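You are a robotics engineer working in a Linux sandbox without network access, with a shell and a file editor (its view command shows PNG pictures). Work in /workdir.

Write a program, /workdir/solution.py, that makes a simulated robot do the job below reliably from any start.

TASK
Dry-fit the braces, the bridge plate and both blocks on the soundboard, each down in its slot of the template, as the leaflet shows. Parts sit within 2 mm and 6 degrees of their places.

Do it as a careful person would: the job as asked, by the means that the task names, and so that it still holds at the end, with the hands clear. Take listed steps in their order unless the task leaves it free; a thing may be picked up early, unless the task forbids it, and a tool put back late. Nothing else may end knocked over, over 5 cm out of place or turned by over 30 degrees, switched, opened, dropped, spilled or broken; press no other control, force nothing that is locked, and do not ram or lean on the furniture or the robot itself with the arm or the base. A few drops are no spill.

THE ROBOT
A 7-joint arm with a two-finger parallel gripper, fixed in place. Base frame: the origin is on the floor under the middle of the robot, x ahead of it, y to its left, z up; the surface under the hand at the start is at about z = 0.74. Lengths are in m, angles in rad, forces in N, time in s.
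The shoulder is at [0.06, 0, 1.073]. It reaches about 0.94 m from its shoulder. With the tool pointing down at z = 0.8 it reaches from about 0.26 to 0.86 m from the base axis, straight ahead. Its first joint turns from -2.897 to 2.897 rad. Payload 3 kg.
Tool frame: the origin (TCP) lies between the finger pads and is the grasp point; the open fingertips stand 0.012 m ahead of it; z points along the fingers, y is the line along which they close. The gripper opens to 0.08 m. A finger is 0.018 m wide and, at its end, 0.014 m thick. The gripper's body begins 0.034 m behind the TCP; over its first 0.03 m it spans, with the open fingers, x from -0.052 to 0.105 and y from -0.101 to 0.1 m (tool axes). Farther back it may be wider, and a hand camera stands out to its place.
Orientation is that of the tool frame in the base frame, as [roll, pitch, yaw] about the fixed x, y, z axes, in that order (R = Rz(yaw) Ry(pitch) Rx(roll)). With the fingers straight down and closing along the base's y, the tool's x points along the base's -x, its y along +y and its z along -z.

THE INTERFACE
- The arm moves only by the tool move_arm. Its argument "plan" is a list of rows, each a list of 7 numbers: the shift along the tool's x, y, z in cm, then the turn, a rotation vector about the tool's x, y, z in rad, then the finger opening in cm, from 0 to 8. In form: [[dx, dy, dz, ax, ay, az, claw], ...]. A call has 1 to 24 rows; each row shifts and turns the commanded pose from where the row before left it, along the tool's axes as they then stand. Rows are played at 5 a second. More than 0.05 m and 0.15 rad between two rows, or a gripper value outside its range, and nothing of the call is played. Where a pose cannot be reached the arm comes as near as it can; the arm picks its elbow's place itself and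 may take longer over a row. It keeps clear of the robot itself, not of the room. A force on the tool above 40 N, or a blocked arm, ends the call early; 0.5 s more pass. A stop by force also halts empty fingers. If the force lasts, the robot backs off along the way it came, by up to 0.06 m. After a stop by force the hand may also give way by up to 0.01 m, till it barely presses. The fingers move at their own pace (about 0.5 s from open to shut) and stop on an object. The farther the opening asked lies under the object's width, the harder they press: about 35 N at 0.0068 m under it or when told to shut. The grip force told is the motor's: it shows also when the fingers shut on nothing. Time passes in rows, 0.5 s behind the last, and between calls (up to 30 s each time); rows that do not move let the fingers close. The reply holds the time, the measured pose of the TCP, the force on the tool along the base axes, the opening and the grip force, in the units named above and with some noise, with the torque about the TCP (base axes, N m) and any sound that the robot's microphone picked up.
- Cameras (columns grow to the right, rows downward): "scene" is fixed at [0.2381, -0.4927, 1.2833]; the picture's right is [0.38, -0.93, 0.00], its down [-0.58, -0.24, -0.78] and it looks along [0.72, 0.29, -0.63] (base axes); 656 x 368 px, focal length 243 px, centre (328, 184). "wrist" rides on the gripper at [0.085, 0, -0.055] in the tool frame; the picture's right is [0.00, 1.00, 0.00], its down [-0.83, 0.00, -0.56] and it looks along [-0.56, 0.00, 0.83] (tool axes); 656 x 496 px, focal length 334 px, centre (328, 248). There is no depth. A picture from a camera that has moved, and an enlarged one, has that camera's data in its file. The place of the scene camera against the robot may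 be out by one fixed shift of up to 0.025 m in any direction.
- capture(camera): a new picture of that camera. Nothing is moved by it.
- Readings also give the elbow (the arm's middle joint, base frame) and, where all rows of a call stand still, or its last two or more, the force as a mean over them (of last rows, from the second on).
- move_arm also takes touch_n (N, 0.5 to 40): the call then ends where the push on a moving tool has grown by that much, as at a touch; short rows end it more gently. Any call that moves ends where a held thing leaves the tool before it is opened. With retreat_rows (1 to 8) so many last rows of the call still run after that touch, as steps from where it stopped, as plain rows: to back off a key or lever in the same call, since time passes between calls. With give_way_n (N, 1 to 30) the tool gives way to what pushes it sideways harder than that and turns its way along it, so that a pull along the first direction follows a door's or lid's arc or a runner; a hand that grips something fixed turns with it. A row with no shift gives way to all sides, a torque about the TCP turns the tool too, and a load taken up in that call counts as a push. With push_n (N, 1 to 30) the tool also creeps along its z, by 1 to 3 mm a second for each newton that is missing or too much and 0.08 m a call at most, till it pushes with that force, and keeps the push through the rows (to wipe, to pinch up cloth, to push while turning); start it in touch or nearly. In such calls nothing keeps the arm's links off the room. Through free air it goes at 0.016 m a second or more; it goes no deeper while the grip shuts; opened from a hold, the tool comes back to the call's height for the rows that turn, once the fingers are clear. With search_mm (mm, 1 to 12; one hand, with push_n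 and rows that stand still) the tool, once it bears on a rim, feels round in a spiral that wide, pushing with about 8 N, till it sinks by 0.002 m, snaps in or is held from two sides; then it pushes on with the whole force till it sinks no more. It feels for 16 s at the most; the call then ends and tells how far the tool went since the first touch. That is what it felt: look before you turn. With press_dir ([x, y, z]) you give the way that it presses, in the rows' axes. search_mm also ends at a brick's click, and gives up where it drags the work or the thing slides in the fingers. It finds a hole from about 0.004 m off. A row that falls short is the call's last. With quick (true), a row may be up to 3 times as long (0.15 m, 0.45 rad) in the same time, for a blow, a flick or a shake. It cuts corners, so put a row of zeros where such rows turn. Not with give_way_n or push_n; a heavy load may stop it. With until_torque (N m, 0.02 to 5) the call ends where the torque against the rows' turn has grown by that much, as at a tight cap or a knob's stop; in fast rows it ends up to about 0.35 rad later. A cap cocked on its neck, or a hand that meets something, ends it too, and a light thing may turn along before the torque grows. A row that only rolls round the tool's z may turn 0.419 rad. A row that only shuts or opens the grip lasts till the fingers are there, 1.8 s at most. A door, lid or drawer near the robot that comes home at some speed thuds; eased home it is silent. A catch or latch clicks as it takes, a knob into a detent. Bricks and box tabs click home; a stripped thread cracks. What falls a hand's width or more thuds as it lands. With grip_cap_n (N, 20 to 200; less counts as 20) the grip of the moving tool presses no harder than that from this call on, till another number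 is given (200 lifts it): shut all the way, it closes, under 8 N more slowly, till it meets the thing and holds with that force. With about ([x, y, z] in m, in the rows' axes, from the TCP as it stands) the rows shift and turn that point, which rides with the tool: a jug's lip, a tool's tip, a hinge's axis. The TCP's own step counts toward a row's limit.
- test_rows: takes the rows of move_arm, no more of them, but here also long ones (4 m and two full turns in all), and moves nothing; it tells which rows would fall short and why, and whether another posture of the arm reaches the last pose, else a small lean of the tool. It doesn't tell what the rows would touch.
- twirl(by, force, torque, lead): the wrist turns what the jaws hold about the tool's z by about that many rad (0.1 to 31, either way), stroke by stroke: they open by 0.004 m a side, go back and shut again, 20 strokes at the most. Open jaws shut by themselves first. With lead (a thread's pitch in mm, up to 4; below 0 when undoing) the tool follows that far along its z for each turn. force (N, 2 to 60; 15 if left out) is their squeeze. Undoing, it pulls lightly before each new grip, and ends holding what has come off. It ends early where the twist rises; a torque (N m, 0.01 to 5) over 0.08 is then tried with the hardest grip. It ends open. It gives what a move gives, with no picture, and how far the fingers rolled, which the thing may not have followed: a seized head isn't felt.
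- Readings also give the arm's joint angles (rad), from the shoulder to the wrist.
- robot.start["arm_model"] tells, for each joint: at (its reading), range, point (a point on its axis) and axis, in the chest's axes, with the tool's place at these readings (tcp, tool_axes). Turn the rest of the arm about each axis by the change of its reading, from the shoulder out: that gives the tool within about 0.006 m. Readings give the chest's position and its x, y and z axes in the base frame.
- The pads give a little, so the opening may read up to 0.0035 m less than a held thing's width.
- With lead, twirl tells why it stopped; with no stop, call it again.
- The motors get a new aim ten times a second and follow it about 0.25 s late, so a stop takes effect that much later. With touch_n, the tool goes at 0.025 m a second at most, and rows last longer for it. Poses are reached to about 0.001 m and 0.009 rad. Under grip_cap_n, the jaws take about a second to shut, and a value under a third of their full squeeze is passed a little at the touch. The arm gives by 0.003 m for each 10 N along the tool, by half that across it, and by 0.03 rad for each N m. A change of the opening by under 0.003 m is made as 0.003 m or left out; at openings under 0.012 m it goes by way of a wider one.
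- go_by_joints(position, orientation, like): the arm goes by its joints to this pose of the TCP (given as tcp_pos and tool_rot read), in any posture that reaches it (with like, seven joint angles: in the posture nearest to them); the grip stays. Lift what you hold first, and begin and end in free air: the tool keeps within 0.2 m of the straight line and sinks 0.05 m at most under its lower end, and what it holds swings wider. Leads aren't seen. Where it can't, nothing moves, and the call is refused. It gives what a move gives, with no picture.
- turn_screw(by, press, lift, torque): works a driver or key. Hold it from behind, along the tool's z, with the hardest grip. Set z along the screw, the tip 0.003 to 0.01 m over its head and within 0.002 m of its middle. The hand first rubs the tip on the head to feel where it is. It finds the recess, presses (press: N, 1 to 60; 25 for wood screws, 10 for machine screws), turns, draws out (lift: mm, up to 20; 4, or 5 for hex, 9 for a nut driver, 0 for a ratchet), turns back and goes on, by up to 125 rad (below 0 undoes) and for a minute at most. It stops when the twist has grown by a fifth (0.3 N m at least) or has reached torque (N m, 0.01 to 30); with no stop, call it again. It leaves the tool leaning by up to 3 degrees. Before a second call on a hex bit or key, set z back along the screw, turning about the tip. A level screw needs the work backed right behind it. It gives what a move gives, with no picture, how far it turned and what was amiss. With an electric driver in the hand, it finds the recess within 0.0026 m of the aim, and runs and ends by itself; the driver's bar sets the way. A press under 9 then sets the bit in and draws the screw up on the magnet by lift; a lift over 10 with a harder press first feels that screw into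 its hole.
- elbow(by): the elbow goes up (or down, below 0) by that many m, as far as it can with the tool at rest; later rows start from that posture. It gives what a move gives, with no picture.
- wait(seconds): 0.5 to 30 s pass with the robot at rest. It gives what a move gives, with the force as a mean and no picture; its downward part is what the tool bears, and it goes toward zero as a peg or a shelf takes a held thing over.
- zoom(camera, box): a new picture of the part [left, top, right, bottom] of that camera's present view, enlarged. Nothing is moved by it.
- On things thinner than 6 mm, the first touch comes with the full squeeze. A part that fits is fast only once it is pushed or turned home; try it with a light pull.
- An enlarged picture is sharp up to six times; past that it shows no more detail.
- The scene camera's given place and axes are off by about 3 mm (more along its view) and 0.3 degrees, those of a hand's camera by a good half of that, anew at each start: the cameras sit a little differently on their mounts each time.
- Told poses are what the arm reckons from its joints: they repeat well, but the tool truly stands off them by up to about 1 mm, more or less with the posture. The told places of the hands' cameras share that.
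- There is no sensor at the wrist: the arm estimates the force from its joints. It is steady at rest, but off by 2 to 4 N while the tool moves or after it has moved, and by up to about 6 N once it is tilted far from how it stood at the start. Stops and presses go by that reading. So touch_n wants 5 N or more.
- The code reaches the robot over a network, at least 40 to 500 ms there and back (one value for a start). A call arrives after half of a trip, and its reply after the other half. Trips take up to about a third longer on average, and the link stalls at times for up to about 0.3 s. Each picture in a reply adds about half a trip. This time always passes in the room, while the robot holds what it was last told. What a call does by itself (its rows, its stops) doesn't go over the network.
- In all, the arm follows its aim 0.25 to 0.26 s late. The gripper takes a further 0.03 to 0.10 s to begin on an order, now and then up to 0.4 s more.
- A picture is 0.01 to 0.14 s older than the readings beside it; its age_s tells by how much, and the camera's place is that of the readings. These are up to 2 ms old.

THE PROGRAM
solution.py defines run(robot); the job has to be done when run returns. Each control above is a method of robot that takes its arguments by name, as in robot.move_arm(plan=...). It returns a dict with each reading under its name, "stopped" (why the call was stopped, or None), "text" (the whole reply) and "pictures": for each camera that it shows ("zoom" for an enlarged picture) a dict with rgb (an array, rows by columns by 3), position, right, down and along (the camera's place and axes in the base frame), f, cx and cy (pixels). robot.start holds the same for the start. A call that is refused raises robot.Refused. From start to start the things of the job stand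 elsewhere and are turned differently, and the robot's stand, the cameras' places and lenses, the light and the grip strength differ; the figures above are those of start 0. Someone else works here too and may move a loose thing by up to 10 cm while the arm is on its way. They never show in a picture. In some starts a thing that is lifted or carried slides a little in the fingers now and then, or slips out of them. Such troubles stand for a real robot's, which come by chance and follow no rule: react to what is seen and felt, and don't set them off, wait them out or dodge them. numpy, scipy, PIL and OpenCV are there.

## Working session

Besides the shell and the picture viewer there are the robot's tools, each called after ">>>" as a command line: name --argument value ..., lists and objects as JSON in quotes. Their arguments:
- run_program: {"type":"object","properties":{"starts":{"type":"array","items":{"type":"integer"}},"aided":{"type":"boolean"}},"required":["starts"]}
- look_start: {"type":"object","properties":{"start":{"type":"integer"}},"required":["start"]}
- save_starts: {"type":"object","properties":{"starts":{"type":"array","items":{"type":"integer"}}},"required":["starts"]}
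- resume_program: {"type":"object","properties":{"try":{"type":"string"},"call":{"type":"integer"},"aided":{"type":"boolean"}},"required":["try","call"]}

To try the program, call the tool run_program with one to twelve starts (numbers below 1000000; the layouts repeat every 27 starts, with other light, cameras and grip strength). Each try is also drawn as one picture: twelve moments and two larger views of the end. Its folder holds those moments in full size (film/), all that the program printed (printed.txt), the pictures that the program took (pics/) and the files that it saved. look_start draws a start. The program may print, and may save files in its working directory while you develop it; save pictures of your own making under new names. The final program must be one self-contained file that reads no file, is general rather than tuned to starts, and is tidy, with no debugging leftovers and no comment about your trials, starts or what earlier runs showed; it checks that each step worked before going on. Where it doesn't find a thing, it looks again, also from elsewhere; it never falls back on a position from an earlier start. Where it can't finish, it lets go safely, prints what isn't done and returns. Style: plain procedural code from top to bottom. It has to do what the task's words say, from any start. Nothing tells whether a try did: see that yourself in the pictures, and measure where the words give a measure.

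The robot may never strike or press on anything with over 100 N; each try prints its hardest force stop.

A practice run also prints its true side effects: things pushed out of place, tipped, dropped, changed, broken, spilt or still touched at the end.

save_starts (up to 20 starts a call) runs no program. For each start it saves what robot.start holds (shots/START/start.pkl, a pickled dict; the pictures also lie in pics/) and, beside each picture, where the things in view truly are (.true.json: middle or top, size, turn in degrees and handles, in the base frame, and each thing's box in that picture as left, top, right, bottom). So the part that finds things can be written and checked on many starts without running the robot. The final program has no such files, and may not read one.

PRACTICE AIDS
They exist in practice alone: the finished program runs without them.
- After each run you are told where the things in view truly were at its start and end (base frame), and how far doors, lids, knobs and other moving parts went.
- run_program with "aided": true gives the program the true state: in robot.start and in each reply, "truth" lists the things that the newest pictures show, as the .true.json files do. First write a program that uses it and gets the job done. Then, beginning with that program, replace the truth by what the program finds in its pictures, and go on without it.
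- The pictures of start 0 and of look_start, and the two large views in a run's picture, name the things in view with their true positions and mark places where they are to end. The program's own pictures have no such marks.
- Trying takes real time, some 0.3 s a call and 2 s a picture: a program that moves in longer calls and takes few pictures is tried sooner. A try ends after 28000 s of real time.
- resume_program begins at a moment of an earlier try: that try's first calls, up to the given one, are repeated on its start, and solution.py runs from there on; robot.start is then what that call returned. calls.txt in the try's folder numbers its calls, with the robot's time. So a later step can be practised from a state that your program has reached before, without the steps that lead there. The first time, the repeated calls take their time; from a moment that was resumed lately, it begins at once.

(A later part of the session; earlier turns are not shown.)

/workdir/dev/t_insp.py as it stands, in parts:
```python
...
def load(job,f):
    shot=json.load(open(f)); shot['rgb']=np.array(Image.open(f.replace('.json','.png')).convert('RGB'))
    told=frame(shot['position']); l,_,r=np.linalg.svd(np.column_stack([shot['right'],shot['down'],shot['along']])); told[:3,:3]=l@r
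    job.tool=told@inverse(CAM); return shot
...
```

```bash
cd /workdir; cp dev/final_c.py solution.py; cat > dev/t_tilt.py <<'EOF'
import glob,pickle,sys,numpy as np
for run in sorted(glob.glob('/workdir/runs/'+sys.argv[1])):
    log=pickle.load(open(run+'/log.pkl','rb'))
    for name in ('neck block','tail block'):
        seq=[]
        for e in log:
            for t in e.get('truth') or []:
                if t['name']==name:
                    k=t.get('tilt',0)
                    if not seq or abs(seq[-1][1]-k)>8 or np.hypot(*np.subtract(seq[-1][2],t['centre'][:2]))>0.02: seq.append((e['call'],k,np.round(t['centre'][:2],2).tolist(),t['yaw']))
        print(run[-12:],name,seq)
EOF
python3 dev/t_tilt.py '087_*'
```

```text
087_start123 neck block [(7, 0, [0.81, -0.35], -59.0), (323, 1, [0.67, -0.26], -84.0), (332, 0, [0.6, -0.44], -135.0), (342, 0, [0.66, -0.26], -90.0)]
087_start123 tail block []
087_start124 neck block [(7, 0, [0.81, -0.35], -103.0), (330, 0, [0.66, -0.26], -90.0)]
087_start124 tail block []
087_start128 neck block [(9, 0, [0.79, -0.35], -80.0), (387, 0, [0.66, -0.26], -90.0)]
087_start128 tail block [(9, 0, [0.75, -0.42], -91.0), (49, 0, [0.4, 0.4], -45.0), (407, 0, [0.5, 0.28], -63.0), (418, 0, [0.67, 0.12], -90.0)]
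087_start132 neck block [(7, 0, [0.86, -0.32], -101.0), (343, 0, [0.57, -0.45], -180.0), (349, 0, [0.66, -0.26], 90.0)]
087_start132 tail block [(7, 0, [0.83, -0.41], -62.0), (369, 0, [0.64, -0.44], -45.0), (376, 0, [0.66, 0.12], -90.0)]
087_start134 neck block [(7, 0, [0.82, -0.37], -60.0), (332, 0, [0.57, -0.45], -44.0), (338, 0, [0.66, -0.26], -90.0)]
087_start134 tail block []
```

```bash
cd /workdir; for s in 123 124; do echo == $s; awk '/slot \(.neck block/{p=1} /slot \(.end/{p=0} p' runs/087_start$s/log.txt | sed -E 's/ q=\[[^]]*\] e=\[[^]]*\]//' | cut -c1-190; done
```

```text
== 123
slot ('neck block', 0, -172, 0)
plan neck block [-6.0 0.0 54.9 | 0.0 150.0 0.0] 15.49 False
    #311 t=783.4 move 11  -> [ 809.  -357.   848.6] op=38.0 g=0 F=[-0.  3. -2.]  
  pic 59
replanned
    #313 t=786.2 move 6  -> [ 794.4 -364.8  847.2] op=47.0 g=0 F=[ 1.  2. -2.]  
  pic 60
replanned
    #315 t=789.3 move 7  -> [ 808.5 -357.6  849.4] op=38.0 g=0 F=[-0.  3. -3.]  
  pic 61
    #317 t=792.2 move 7  -> [ 794.8 -364.1  846.4] op=38.0 g=0 F=[-2.  4. -1.]  
    #318 t=794.1 move 4 {'touch_n': 8} -> [ 794.5 -364.   811.7] op=47.0 g=0 F=[-1.  1.  1.]  
    #319 t=796.7 move 10 {'touch_n': 8} -> [ 794.2 -364.   791.7] op=47.0 g=0 F=[-2.  2. -0.]  
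    #320 t=798.1 move 1  -> [ 794.2 -363.9  791.8] op=30.4 g=38 F=[-2.  2. -1.]  
    #321 t=799.5 move 4  -> [ 793.9 -364.6  816.9] op=30.4 g=39 F=[-1.  2. -2.]  
    #322 t=803.1 move 14  -> [ 644.1 -257.3  831.8] op=30.4 g=38 F=[-1. -0. -2.]  
  pic 62
held [5.8 1.7 -0.0 | -0.0 0.0 4.2] 0.62 0.92 [1 1]
TROUBLE 30.40
    #324 t=809.4 move 13  -> [ 586.  -426.1  806.4] op=30.4 g=38 F=[-3.  1. -0.]  
    #325 t=814.3 move 24 {'touch_n': 8} -> [ 586.4 -427.4  791.9] op=30.4 g=38 F=[-2.  0. -1.] STOP stopped in row 21: the force on the tool changed by as much as was asked; t 
    #326 t=815.0 move 1  -> [ 585.9 -424.9  792.4] op=30.4 g=38 F=[-1.  1. -2.]  
    #327 t=816.3 move 1  -> [ 586.  -425.   792.5] op=36.5 g=0 F=[-1.  1. -2.]  
    #328 t=817.8 move 5  -> [ 585.8 -424.8  837.4] op=36.5 g=0 F=[-2.  2. -2.]  
    #329 t=818.6 move 1  -> [ 585.9 -424.7  837.5] op=42.3 g=0 F=[-2.  2. -2.]  
    #330 t=820.1 move 5  -> [ 585.6 -425.5  882.7] op=42.3 g=0 F=[-1. -1.  0.]  
    #331 t=822.5 move 8  -> [ 605.5 -446.5  930.5] op=80.0 g=0 F=[-2.  3.  1.]  
  pic 63
    #333 t=825.2 move 6  -> [ 620.6 -456.1  826.4] op=80.0 g=0 F=[1. 2. 0.]  
  pic 64
  stray neck block 0 [-60.6 -359.0 -21.0 | -0.0 -0.0 135.3] 1.00 1.00
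  stray neck block 0 [-60.4 -358.9 -20.9 | -0.2 -0.2 135.4] 1.00 1.00
  stray neck block lying on its end 0 [-57.9 -362.6 -21.0 | -0.0 -0.0 135.1] 1.00 0.74
  stray neck block lying on its end 0 [-56.5 -362.4 -20.0 | -2.0 -0.8 135.7] 1.00 0.73
found neck block [-60.6 -359.0 -21.0 | -0.0 -0.0 135.3] False
plan neck block [0.0 -0.0 52.0 | -180.0 0.0 0.0] 0.26 True
    #335 t=828.7 move 4  -> [ 604.2 -444.1  846.4] op=38.0 g=0 F=[-1.  2.  2.]  
  pic 65
    #337 t=832.1 move 4 {'touch_n': 8} -> [ 603.3 -444.2  811.4] op=38.0 g=0 F=[-2.  1.  0.]  
    #338 t=834.6 move 10 {'touch_n': 8} -> [ 603.6 -443.6  791.4] op=38.0 g=0 F=[-0. -0.  0.]  
    #339 t=835.6 move 1  -> [ 603.5 -443.7  791.4] op=29.6 g=39 F=[-1. -0.  0.]  
    #340 t=837.0 move 4  -> [ 603.4 -444.1  816.3] op=29.6 g=39 F=[-2.  2. -0.]  
    #341 t=840.6 move 14  -> [ 664.4 -256.1  832.2] op=29.6 g=39 F=[-0.  1. -0.]  
  pic 66
held [0.0 0.1 -0.0 | -0.0 0.0 0.1] 0.66 1.00 [1 1]
board [0.4 -0.2 0.0 | -0.0 0.0 -0.0] 27
    #343 t=842.0 move 3  -> [ 663.9 -256.4  828.2] op=29.6 g=39 F=[-0. -0. -0.]  
    #344 t=846.1 move 18 {'touch_n': 8} -> [ 664.7 -256.9  812.3] op=29.6 g=39 F=[-4.  1.  3.]  
    #345 t=846.9 move 1  -> [ 664.3 -256.6  812.7] op=29.6 g=40 F=[-1. -1. -3.]  
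down [-0.3 -0.1 0.2 | -0.0 0.2 -0.2]
    #346 t=847.8 move 1  -> [ 664.3 -256.6  812.8] op=35.7 g=0 F=[-4. -0. -1.]  
    #347 t=849.5 move 5  -> [ 664.3 -256.7  858.6] op=35.7 g=0 F=[-2.  0. -2.]  
    #348 t=853.3 move 16  -> [ 664.8 -316.8  926.3] op=79.8 g=0 F=[-1.  2. -0.]  
  pic 67
board [0.1 0.6 1.6 | 0.1 0.0 -0.0] 24
seated neck b T(neck [-1  0] z0/0 t0) [0.4 -1.2 -0.2 | -0.0 0.0 -0.0] 1.27 0.61 1.00
slot ('tail block', 0, 207, 0)
plan tail block [0.0 -0.0 52.0 | -180.0 0.0 0.0] 0.26 True
    #350 t=860.2 move 23  -> [ 483.6 -528.   845.9] op=25.5 g=0 F=[-1.  2. -0.]  
  pic 68
    #352 t=863.5 move 4 {'touch_n': 8} -> [ 485.9 -527.   811.4] op=25.5 g=0 F=[-1.  2. -0.]  
    #353 t=866.1 move 10 {'touch_n': 8} -> [ 485.4 -527.2  791.4] op=25.5 g=0 F=[1. 2. 0.]  
    #354 t=867.0 move 1  -> [ 485.4 -527.2  791.5] op=17.4 g=39 F=[1. 2. 0.]  
    #355 t=868.4 move 4  -> [ 484.9 -526.2  815.9] op=17.4 g=39 F=[-0.  2. -1.]  
    #356 t=874.2 move 24  -> [ 589.4 -151.4  846.4] op=17.4 g=39 F=[-1.  3. -2.]  
    #357 t=878.2 move 17  -> [666.  122.6 832.5] op=17.4 g=39 F=[-2.  2. -1.]  
  pic 69
held [0.2 0.5 -0.0 | -0.0 -0.0 -0.2] 0.70 1.00 [1 1]
board [0.0 0.0 0.0 | 0.0 0.0 -0.0] 0
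    #359 t=879.5 move 3  -> [666.3 122.2 829. ] op=17.4 g=40 F=[-1.  2. -1.]  
    #360 t=883.7 move 18 {'touch_n': 8} -> [667.  122.2 812.3] op=17.4 g=39 F=[-1.  0.  4.]  
    #361 t=884.4 move 1  -> [666.5 122.1 812.8] op=17.4 g=39 F=[-2.  2. -1.]  
down [-0.2 0.2 0.1 | -0.1 -0.1 -0.0]
    #362 t=885.7 move 1  -> [666.4 121.9 813. ] op=24.4 g=0 F=[-1.  2. -0.]  
    #363 t=887.2 move 5  -> [666.1 122.6 858.1] op=24.4 g=0 F=[-3.  2. -2.]  
    #364 t=891.0 move 16  -> [664.7  63.1 926.7] op=79.5 g=0 F=[-2.  1. -2.]  
  pic 70
board [0.0 0.0 0.0 | 0.0 0.0 -0.0] 0
seated tail b T(shor [24 53] z0/-55 t0) [0.5 -0.7 -0.1 | -0.0 -0.0 0.2] 1.00 0.75 1.00
== 124
slot ('neck block', 0, -172, 0)
plan neck block [20.7 -0.0 53.1 | -179.6 0.0 12.6] 2.32 True
    #323 t=905.0 move 16  -> [ 785.1 -349.7  847.1] op=37.5 g=0 F=[-1.  0. -0.]  
  pic 69
    #325 t=908.8 move 4 {'touch_n': 8} -> [ 784.9 -350.   812.4] op=37.5 g=0 F=[ 1. -0. -0.]  
    #326 t=911.7 move 10 {'touch_n': 8} -> [ 784.4 -349.7  792.2] op=37.5 g=0 F=[ 1. -0. -0.]  
    #327 t=913.0 move 1  -> [ 784.6 -349.4  792.6] op=29.8 g=26 F=[-1. -1. -0.]  
    #328 t=914.8 move 4  -> [ 784.8 -349.3  817.4] op=29.8 g=27 F=[ 1.  0. -2.]  
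    #329 t=918.6 move 13  -> [ 642.6 -257.6  832. ] op=29.8 g=26 F=[ 1.  0. -0.]  
  pic 70
held [-0.5 0.2 0.0 | 0.0 0.0 0.4] 0.82 0.92 [1 1]
board [0.0 -0.2 0.0 | -0.0 -0.0 -0.0] 26
    #331 t=920.8 move 3  -> [ 642.2 -257.4  829.3] op=29.8 g=26 F=[ 0.  0. -0.]  
    #332 t=925.2 move 18 {'touch_n': 8} -> [ 642.8 -256.6  813.1] op=29.8 g=26 F=[-0.  2.  3.]  
    #333 t=926.3 move 1  -> [ 642.9 -256.5  813.2] op=29.8 g=26 F=[ 1.  2. -0.]  
down [-0.9 -0.6 -0.6 | -0.2 0.1 0.0]
    #334 t=927.6 move 1  -> [ 642.4 -257.3  813.1] op=35.7 g=0 F=[1. 0. 0.]  
    #335 t=929.5 move 5  -> [ 641.9 -257.   858.9] op=35.7 g=0 F=[ 0.  0. -1.]  
    #336 t=933.7 move 16  -> [ 663.4 -316.3  926.4] op=80.0 g=0 F=[-0.  1. -0.]  
  pic 71
board [0.3 0.1 0.1 | 0.0 -0.0 -0.0] 27
seated neck b T(neck [-2  0] z0/0 t0) [-0.7 -0.6 -0.1 | -0.0 -0.0 -0.4] 1.08 0.59 1.00
slot ('tail block', 0, 207, 0)
plan tail block [14.4 -0.0 54.6 | -176.1 0.0 37.4] 15.45 False
    #338 t=939.4 move 18  -> [ 809.3 -405.4  848.2] op=26.4 g=0 F=[ 1. -1. -0.]  
  pic 72
    #340 t=943.0 move 4 {'touch_n': 8} -> [ 809.6 -405.4  813.5] op=26.4 g=0 F=[0. 0. 0.]  
    #341 t=945.9 move 10 {'touch_n': 8} -> [ 809.3 -405.2  793.8] op=26.4 g=0 F=[ 2. -1.  1.]  
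    #342 t=947.4 move 1  -> [ 809.4 -405.2  794.1] op=17.7 g=26 F=[ 1. -2.  1.]  
    #343 t=949.1 move 4  -> [ 809.4 -405.3  818.8] op=17.7 g=26 F=[ 1. -1. -2.]  
    #344 t=956.3 move 18  -> [ 589.6 -502.   819.3] op=0.0 g=18 F=[ 1.  0. -0.] STOP stopped in row 16: the held thing left the tool; the commanded pose is now  
STOP<16: the held thing left the tool; the command>
TROUBLE 0.00
    #345 t=957.6 move 1  -> [ 589.7 -502.2  819.6] op=23.9 g=0 F=[ 0.  0. -0.]  
    #346 t=959.5 move 5  -> [ 589.1 -502.2  863.5] op=23.9 g=0 F=[ 0. -0. -1.]  
    #347 t=962.1 move 9  -> [ 571.6 -487.3  951.5] op=80.0 g=0 F=[-1. -0. -0.]  
  pic 73
    #349 t=967.6 move 15  -> [661.7 -64.6 979.4] op=80.0 g=0 F=[ 1. -1.  0.]  
  pic 74
    #351 t=972.8 move 15  -> [ 662.4 -404.7 1007.8] op=80.0 g=0 F=[-2.  1. -1.]  
  pic 75
    #353 t=978.2 move 15  -> [ 607.7 -517.8  826.3] op=80.0 g=0 F=[ 0. -1.  0.]  
  pic 76
  stray tail block lying on its side 0 [-44.7 -432.5 -21.0 | 0.0 -0.0 -32.7] 1.00 1.00
  stray tail block lying on its side 0 [-44.6 -432.5 -20.9 | -0.1 -0.3 -32.7] 1.00 1.00
  stray tail block lying on its side 0 [-44.4 -432.2 -21.0 | -0.0 0.0 147.3] 1.00 1.00
  stray tail block lying on its side 0 [-44.3 -432.3 -20.8 | -0.6 0.2 147.3] 1.00 1.00
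found tail block lying on its side [-44.7 -432.5 -21.0 | 0.0 -0.0 -32.7] False
    #355 t=981.8 move 4  -> [ 617.5 -518.1  809.1] op=76.0 g=0 F=[ 0.  0. -0.]  
    #356 t=984.0 move 4 {'touch_n': 8} -> [ 618.3 -517.9  773.4] op=76.0 g=0 F=[0. 1. 0.]  
    #357 t=987.0 move 10 {'touch_n': 8} -> [ 618.3 -517.7  753.8] op=76.0 g=0 F=[1. 1. 0.]  
    #358 t=988.6 move 1  -> [ 618.1 -518.   753.8] op=67.3 g=26 F=[ 1. -1. -0.]  
    #359 t=990.2 move 4  -> [ 617.7 -517.7  778.4] op=67.3 g=26 F=[ 1.  2. -2.]  
    #360 t=995.1 move 4  -> [ 602.9 -485.6  769. ] op=67.3 g=26 F=[ 0. -0. -1.]  
    #361 t=1000.0 move 24 {'touch_n': 8} -> [ 602.6 -485.7  753.6] op=67.3 g=26 F=[-0.  1.  0.] STOP stopped in row 20: the force on the tool changed by as much as was asked; t 
    #362 t=1001.0 move 1  -> [ 603.1 -484.8  754.8] op=67.3 g=26 F=[ 0.  1. -0.]  
    #363 t=1002.3 move 1  -> [ 603.  -484.8  754.7] op=73.5 g=0 F=[-0.  1. -0.]  
    #364 t=1004.1 move 5  -> [ 602.9 -485.8  799.1] op=73.5 g=0 F=[ 1.  2. -2.]  
    #365 t=1006.5 move 7  -> [ 573.6 -462.9  927.5] op=80.0 g=0 F=[ 0.  1. -1.]  
  pic 77
    #367 t=1012.0 move 15  -> [660.6 -65.7 980.8] op=80.0 g=0 F=[-1.  1. -0.]  
  pic 78
    #369 t=1017.2 move 15  -> [ 662.3 -404.8 1007.2] op=80.0 g=0 F=[ 0.  0. -0.]  
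  pic 79
    #371 t=1022.7 move 14  -> [ 603.4 -495.9  826.7] op=80.0 g=0 F=[-1.  1.  1.]  
  pic 80
  stray tail block lying on its side 0 [-60.9 -400.1 -21.0 | -0.0 0.0 -44.9] 1.00 1.00
  stray tail block lying on its side 0 [-60.9 -400.2 -20.7 | -0.4 0.1 -45.0] 1.00 1.00
  stray tail block lying on its side 0 [-60.8 -399.8 -21.0 | 0.0 0.0 135.1] 1.00 1.00
  stray tail block lying on its side 0 [-60.8 -399.8 -20.9 | 0.2 -0.0 135.1] 1.00 1.00
  stray tail block 0 [-73.5 -384.2 -21.0 | 0.0 -0.0 45.3] 1.00 0.40
  stray tail block 0 [-81.0 -385.7 -2.3 | -4.2 7.4 43.5] 1.00 0.57
found tail block lying on its side [-60.9 -400.1 -21.0 | -0.0 0.0 -44.9] False
    #373 t=1030.7 move 24  -> [ 584.1 -502.1  825.1] op=74.1 g=0 F=[-1.  0. -0.]  
    #374 t=1031.7 move 1  -> [ 584.1 -502.   811.5] op=74.1 g=0 F=[-1. -1.  0.]  
    #375 t=1034.0 move 4 {'touch_n': 8} -> [ 585.1 -501.9  776.1] op=74.1 g=0 F=[-1.  0. -0.]  
    #376 t=1036.9 move 10 {'touch_n': 8} -> [ 584.8 -502.2  755.7] op=74.1 g=0 F=[-0. -0. -1.]  
    #377 t=1038.6 move 1  -> [ 585.  -502.5  756.5] op=57.7 g=26 F=[-0.  1. -1.]  
    #378 t=1040.4 move 4  -> [ 584.9 -502.3  780.7] op=57.7 g=26 F=[-1.  0.  0.]  
    #379 t=1047.8 move 16  -> [ 578.9 -440.   813.1] op=57.7 g=26 F=[ 1. -0.  0.]  
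    #380 t=1052.3 move 24 {'touch_n': 8} -> [ 578.8 -440.3  799.9] op=57.7 g=27 F=[1. 2. 2.] STOP stopped in row 18: the force on the tool changed by as much as was asked; t 
    #381 t=1053.3 move 1  -> [ 579.  -439.4  800.6] op=57.7 g=26 F=[2. 1. 0.]  
    #382 t=1055.0 move 1  -> [ 578.9 -439.6  800.7] op=63.5 g=0 F=[2. 1. 1.]  
    #383 t=1056.8 move 5  -> [ 578.4 -440.   845.8] op=63.5 g=0 F=[2. 1. 0.]  
    #384 t=1062.6 move 24  -> [ 560.   -22.2 1019.8] op=79.7 g=0 F=[ 2. -0.  0.]  
    #385 t=1063.9 move 2  -> [5.5950e+02 4.0000e-01 1.0198e+03] op=79.7 g=0 F=[-1.  1. -0.]  
    #386 t=1069.5 go_b 0 {'position': [0.56, 0.0, 1.02], 'orientation': [3.141592653589793, 0, 3.141592653589793], 'like': [0, 0.3, 0, 1.8, 0, 1.0, -0.8]} -> [5.6020e+02 2.0000e-01 1.0203e+0
    #387 t=1073.9 move 17  -> [ 573.5 -447.   932.8] op=79.7 g=0 F=[-0.  2.  1.]  
  pic 81
    #389 t=1077.5 move 6  -> [ 588.9 -457.9  826.9] op=79.7 g=0 F=[ 0.  0. -0.]  
  pic 82
  stray tail block lying on its end 0 [-87.0 -362.1 -21.0 | -0.0 -0.0 134.9] 1.00 0.72
  stray tail block lying on its end 0 [-86.5 -362.2 -18.4 | -5.2 1.8 135.0] 1.00 0.66
  stray tail block 0 [-90.3 -358.8 -20.9 | 0.0 -0.0 134.8] 1.00 1.00
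  stray tail block 0 [-90.3 -358.7 -20.8 | 0.1 -0.1 134.9] 1.00 1.00
found tail block [-90.3 -358.8 -20.9 | 0.0 -0.0 134.8] False
plan tail block [0.0 -0.0 52.0 | -180.0 0.0 0.0] 0.26 True
    #391 t=1081.4 move 4  -> [ 572.7 -443.8  847.2] op=26.4 g=0 F=[ 0.  0. -0.]  
  pic 83
    #393 t=1085.6 move 4 {'touch_n': 8} -> [ 573.2 -444.6  812.4] op=26.4 g=0 F=[-0. -0. -0.]  
    #394 t=1088.5 move 10 {'touch_n': 8} -> [ 573.2 -444.   792.3] op=26.4 g=0 F=[-0.  2.  0.]  
    #395 t=1089.7 move 1  -> [ 573.2 -444.   792.2] op=17.7 g=26 F=[0. 1. 1.]  
    #396 t=1091.4 move 4  -> [ 572.3 -444.6  817. ] op=17.7 g=26 F=[ 1.  2. -1.]  
    #397 t=1097.8 move 24  -> [ 560.3 -146.3  847.4] op=17.7 g=26 F=[ 0.  1. -0.]  
    #398 t=1102.4 move 19  -> [663.8 122.3 832.6] op=17.7 g=26 F=[ 0.  0. -0.]  
  pic 84
held [0.1 0.0 -0.0 | -0.0 -0.0 -0.3] 0.78 1.00 [1 1]
board [0.0 0.0 0.0 | 0.0 0.0 -0.0] 0
    #400 t=1104.3 move 2  -> [664.1 122.1 829.3] op=17.7 g=26 F=[ 0.  0. -1.]  
    #401 t=1108.8 move 18 {'touch_n': 8} -> [664.3 121.8 812.7] op=17.7 g=26 F=[-1.  0.  3.]  
    #402 t=1110.0 move 1  -> [664.4 121.8 813.3] op=17.7 g=26 F=[ 0.  1. -1.]  
down [0.5 0.2 0.1 | -0.1 0.1 0.2]
    #403 t=1111.5 move 1  -> [664.5 121.8 813.6] op=23.6 g=0 F=[ 0.  1. -1.]  
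    #404 t=1113.4 move 5  -> [664.1 121.8 858.8] op=23.6 g=0 F=[ 0. -0. -2.]  
    #405 t=1117.6 move 16  -> [664.2  62.6 926.3] op=80.0 g=0 F=[-0.  1.  0.]  
  pic 85
board [0.0 0.0 0.0 | 0.0 0.0 -0.0] 0
seated tail b T(shor [23 53] z0/-55 t0) [-0.2 -0.5 -0.0 | -0.0 -0.0 -0.1] 0.64 0.76 1.00
```

```bash
cd /workdir; for r in 081_start124 082_start132 082_start134; do grep capture runs/$r/calls.txt | tail -4 | head -1; done; cat > solution.py <<'EOF'
def run(robot):
    print([(t["name"], t["tilt"]) for t in robot.capture(camera="wrist")["truth"] if "block" in t["name"] or t["tilt"]])
EOF
```

```text
354 963.1 s capture
565 1527.5 s capture
394 1005.4 s capture
```

>>> resume_program --try "082_start134" --call 394 --aided true

```text
start 134: the program ran to its end; ended at 1006 s after 1 calls; force stops 0; side effects: none; picture: runs/088_start134/film.png
truly, at the start (base frame, m): lower cross brace middle [0.602, 0.188, 0.748], turned 1.0 degrees; upper cross brace middle [0.681, 0.239, 0.747], turned -2.0 degrees; transverse bar middle [0.595, 0.285, 0.747], turned 0.0 degrees; long tone bar middle [0.7, 0.326, 0.746], turned 0.0 degrees; short tone bar middle [0.554, 0.357, 0.746], turned -2.0 degrees; finger brace middle [0.465, -0.334, 0.746], turned 8.0 degrees; finger brace middle [0.745, -0.357, 0.746], turned 34.0 degrees; finger brace middle [0.586, -0.398, 0.746], turned -1.0 degrees; finger brace middle [0.611, -0.37, 0.746], turned 4.0 degrees; finger brace middle [0.507, -0.395, 0.746], turned 16.0 degrees; finger brace middle [0.619, -0.44, 0.746], turned -20.0 degrees; cedar brace middle [0.488, -0.462, 0.745], turned 24.0 degrees; cedar brace middle [0.655, -0.478, 0.745], turned 13.0 degrees; cedar brace middle [0.526, -0.533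, 0.745], turned -18.0 degrees; cedar brace middle [0.541, -0.472, 0.745], turned -29.0 degrees; neck block middle [0.822, -0.366, 0.774], turned -60.0 degrees
truly, at the end (base frame, m): lower cross brace middle [0.635, -0.055, 0.768], turned -45.0 degrees; upper cross brace middle [0.695, -0.055, 0.768], turned -135.0 degrees; transverse bar middle [0.665, -0.206, 0.768], turned 0.0 degrees; long tone bar middle [0.669, 0.042, 0.767], turned 13.0 degrees; short tone bar middle [0.641, 0.069, 0.767], turned 13.0 degrees; finger brace middle [0.557, -0.023, 0.767], turned 45.0 degrees; finger brace middle [0.716, -0.079, 0.767], turned 135.0 degrees; finger brace middle [0.744, -0.051, 0.767], turned -45.0 degrees; finger brace middle [0.772, -0.023, 0.767], turned -45.0 degrees; cedar brace middle [0.608, -0.237, 0.766], turned 0.0 degrees; cedar brace middle [0.613, -0.176, 0.766], turned 90.0 degrees; cedar brace middle [0.717, -0.176, 0.766], turned -90.0 degrees; neck block middle [0.665, -0.257, 0.795], turned -90.0 degrees; tail block middle [0.665, 0.122, 0.795], turned -90.0 degrees; bridge plate middle [0.665, -0.008, 0.762], turned -90.0 degrees; leaflet middle [0.943, -0.039, 0.873], turned -91.0 degrees
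[('neck block', 0)]
```

>>> resume_program --try "081_start124" --call 354 --aided true

```text
start 124: the program ran to its end; ended at 964 s after 1 calls; force stops 0; side effects: none; picture: runs/089_start124/film.png
truly, at the start (base frame, m): lower cross brace middle [0.76, 0.194, 0.748], turned 2.0 degrees; upper cross brace middle [0.711, 0.24, 0.747], turned -3.0 degrees; transverse bar middle [0.662, 0.288, 0.747], turned -2.0 degrees; long tone bar middle [0.727, 0.318, 0.746], turned 1.0 degrees; short tone bar middle [0.696, 0.351, 0.746], turned -7.0 degrees; finger brace middle [0.433, -0.255, 0.746], turned -28.0 degrees; finger brace middle [0.581, -0.344, 0.746], turned -34.0 degrees; finger brace middle [0.463, -0.312, 0.746], turned -21.0 degrees; finger brace middle [0.681, -0.348, 0.746], turned 0.0 degrees; finger brace middle [0.533, -0.405, 0.746], turned -21.0 degrees; finger brace middle [0.714, -0.42, 0.746], turned 34.0 degrees; cedar brace middle [0.443, -0.389, 0.745], turned -25.0 degrees; cedar brace middle [0.618, -0.471, 0.745], turned 10.0 degrees; cedar brace middle [0.521, -0.537, 0.745], turned -18.0 degrees; cedar brace middle [0.541, -0.466, 0.745], turned 33.0 degrees; neck block middle [0.806, -0.354, 0.774], turned -103.0 degrees
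truly, at the end (base frame, m): lower cross brace middle [0.634, -0.055, 0.768], turned -45.0 degrees; upper cross brace middle [0.695, -0.055, 0.768], turned -135.0 degrees; transverse bar middle [0.665, -0.207, 0.768], turned 0.0 degrees; long tone bar middle [0.669, 0.041, 0.767], turned 13.0 degrees; short tone bar middle [0.641, 0.069, 0.767], turned 13.0 degrees; finger brace middle [0.557, -0.023, 0.767], turned 45.0 degrees; finger brace middle [0.716, -0.079, 0.767], turned -45.0 degrees; finger brace middle [0.745, -0.051, 0.767], turned -45.0 degrees; finger brace middle [0.773, -0.023, 0.767], turned -45.0 degrees; cedar brace middle [0.613, -0.176, 0.766], turned 90.0 degrees; cedar brace middle [0.608, -0.238, 0.766], turned 1.0 degrees; cedar brace middle [0.717, -0.176, 0.766], turned 90.0 degrees; neck block middle [0.665, -0.257, 0.795], turned -90.0 degrees; tail block middle [0.665, 0.122, 0.795], turned -90.0 degrees; bridge plate middle [0.665, -0.008, 0.762], turned -90.0 degrees; leaflet middle [0.957, -0.074, 0.873], turned -90.0 degrees
[('neck block', 0)]
```

>>> resume_program --try "082_start132" --call 565 --aided true

```text
start 132: the program ran to its end; ended at 1528 s after 1 calls; force stops 0; side effects: none; picture: runs/090_start132/film.png
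truly, at the start (base frame, m): lower cross brace middle [0.749, 0.216, 0.748], turned 0.0 degrees; upper cross brace middle [0.742, 0.254, 0.747], turned 2.0 degrees; transverse bar middle [0.638, 0.297, 0.747], turned 3.0 degrees; long tone bar middle [0.677, 0.342, 0.746], turned 4.0 degrees; short tone bar middle [0.634, 0.395, 0.746], turned 24.0 degrees; finger brace middle [0.547, -0.337, 0.746], turned -33.0 degrees; finger brace middle [0.615, -0.352, 0.746], turned -8.0 degrees; finger brace middle [0.457, -0.37, 0.746], turned 6.0 degrees; finger brace middle [0.609, -0.324, 0.746], turned 5.0 degrees; finger brace middle [0.648, -0.476, 0.746], turned 29.0 degrees; finger brace middle [0.608, -0.432, 0.746], turned 19.0 degrees; cedar brace middle [0.479, -0.429, 0.745], turned -26.0 degrees; cedar brace middle [0.755, -0.387, 0.745], turned 32.0 degrees; cedar brace middle [0.455, -0.47, 0.745], turned 22.0 degrees; cedar brace middle [0.59, -0.549, 0.745], turned -28.0 degrees; neck block middle [0.864, -0.324, 0.774], turned -101.0 degrees
truly, at the end (base frame, m): lower cross brace middle [0.635, -0.055, 0.768], turned -45.0 degrees; upper cross brace middle [0.695, -0.055, 0.768], turned -135.0 degrees; transverse bar middle [0.665, -0.207, 0.768], turned 0.0 degrees; long tone bar middle [0.67, 0.04, 0.767], turned 13.0 degrees; short tone bar middle [0.641, 0.069, 0.767], turned 13.0 degrees; finger brace middle [0.716, -0.079, 0.767], turned -45.0 degrees; finger brace middle [0.557, -0.023, 0.767], turned 46.0 degrees; finger brace middle [0.773, -0.023, 0.767], turned -45.0 degrees; finger brace middle [0.745, -0.051, 0.767], turned -45.0 degrees; cedar brace middle [0.613, -0.176, 0.766], turned 90.0 degrees; neck block middle [0.665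, -0.257, 0.795], turned 90.0 degrees; tail block middle [0.665, 0.122, 0.795], turned -90.0 degrees; bridge plate middle [0.665, -0.008, 0.762], turned -90.0 degrees; leaflet middle [0.962, -0.064, 0.873], turned -90.0 degrees
[('neck block', 180), ('tail block', 0)]
```

```bash
cd /workdir; cp dev/final_c.py solution.py; md5sum solution.py runs/082_start143/solution.py
```

```text
5dd2a697b2197fcb3876342560ee85cb  solution.py
5dd2a697b2197fcb3876342560ee85cb  runs/082_start143/solution.py
```

```bash
cd /workdir; cat > solution.py <<'EOF'
def run(robot):
    show = lambda r: print([(t["name"], t["tilt"]) for t in r["truth"] if "block" in t["name"] or t["tilt"]])
    show(robot.zoom(camera="wrist", box=[280, 210, 376, 286]))
    robot.move_arm(plan=[[0, 0, 0, 0, 0, 0.14, 8]] * 11)
    show(robot.capture(camera="wrist"))
EOF
```

```text
(no output)
```

>>> resume_program --try "081_start124" --call 354 --aided true

```text
start 124: the program ran to its end; ended at 968 s after 3 calls; force stops 0; side effects: none; picture: runs/091_start124/film.png
truly, at the start (base frame, m): lower cross brace middle [0.76, 0.194, 0.748], turned 2.0 degrees; upper cross brace middle [0.711, 0.24, 0.747], turned -3.0 degrees; transverse bar middle [0.662, 0.288, 0.747], turned -2.0 degrees; long tone bar middle [0.727, 0.318, 0.746], turned 1.0 degrees; short tone bar middle [0.696, 0.351, 0.746], turned -7.0 degrees; finger brace middle [0.433, -0.255, 0.746], turned -28.0 degrees; finger brace middle [0.581, -0.344, 0.746], turned -34.0 degrees; finger brace middle [0.463, -0.312, 0.746], turned -21.0 degrees; finger brace middle [0.681, -0.348, 0.746], turned 0.0 degrees; finger brace middle [0.533, -0.405, 0.746], turned -21.0 degrees; finger brace middle [0.714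, -0.42, 0.746], turned 34.0 degrees; cedar brace middle [0.443, -0.389, 0.745], turned -25.0 degrees; cedar brace middle [0.618, -0.471, 0.745], turned 10.0 degrees; cedar brace middle [0.521, -0.537, 0.745], turned -18.0 degrees; cedar brace middle [0.541, -0.466, 0.745], turned 33.0 degrees; neck block middle [0.806, -0.354, 0.774], turned -103.0 degrees
truly, at the end (base frame, m): lower cross brace middle [0.634, -0.055, 0.768], turned -45.0 degrees; upper cross brace middle [0.695, -0.055, 0.768], turned -135.0 degrees; transverse bar middle [0.665, -0.207, 0.768], turned 0.0 degrees; long tone bar middle [0.669, 0.041, 0.767], turned 13.0 degrees; short tone bar middle [0.641, 0.069, 0.767], turned 13.0 degrees; finger brace middle [0.557, -0.023, 0.767], turned 45.0 degrees; finger brace middle [0.716, -0.079, 0.767], turned -45.0 degrees; finger brace middle [0.586, -0.052, 0.767], turned 45.0 degrees; finger brace middle [0.614, -0.08, 0.767], turned 46.0 degrees; finger brace middle [0.745, -0.051, 0.767], turned -45.0 degrees; finger brace middle [0.773, -0.023, 0.767], turned -45.0 degrees; cedar brace middle [0.613, -0.176, 0.766], turned 90.0 degrees; cedar brace middle [0.608, -0.238, 0.766], turned 1.0 degrees; cedar brace middle [0.717, -0.176, 0.766], turned 90.0 degrees; neck block middle [0.665, -0.257, 0.795], turned -90.0 degrees; tail block middle [0.665, 0.122, 0.795], turned -90.0 degrees
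[('neck block', 0), ('tail block', 0)]
[('neck block', 0), ('tail block', 0)]
```

```bash
cd /workdir; cp dev/final_c.py solution.py; md5sum solution.py runs/082_start143/solution.py
```

```text
5dd2a697b2197fcb3876342560ee85cb  solution.py
5dd2a697b2197fcb3876342560ee85cb  runs/082_start143/solution.py
```

```bash
cd /workdir; python3 dev/lint.py; cmp solution.py runs/082_start143/solution.py && cmp solution.py runs/081_start120/solution.py && echo same-as-tried; grep -n -i -E "debug|truth|open\(|pickle|trial|earlier run" solution.py; tail -16 solution.py
```

```text
unused top {'_', 'run'}
long lines []
same-as-tried
    return all_sit


def run(robot):
    job = new_job(robot)
    if not (find_board(job) and calibrate(job)):
        move(job, [raised(job.stance, 50 * MM)])
        print("Nothing is fitted: the template was not found.")
        return
    survey(job, missing(job))
    for _ in range(3):
        if not all(fill(job, slot) for slot in SLOTS) or inspect(job):
            break
    travel(job, HOME)
    left = [slot[0] for slot in SLOTS if not filled(job, slot)]
    print("Not fitted: " + ", ".join(left) if left else "All parts sit in their slots.")
```

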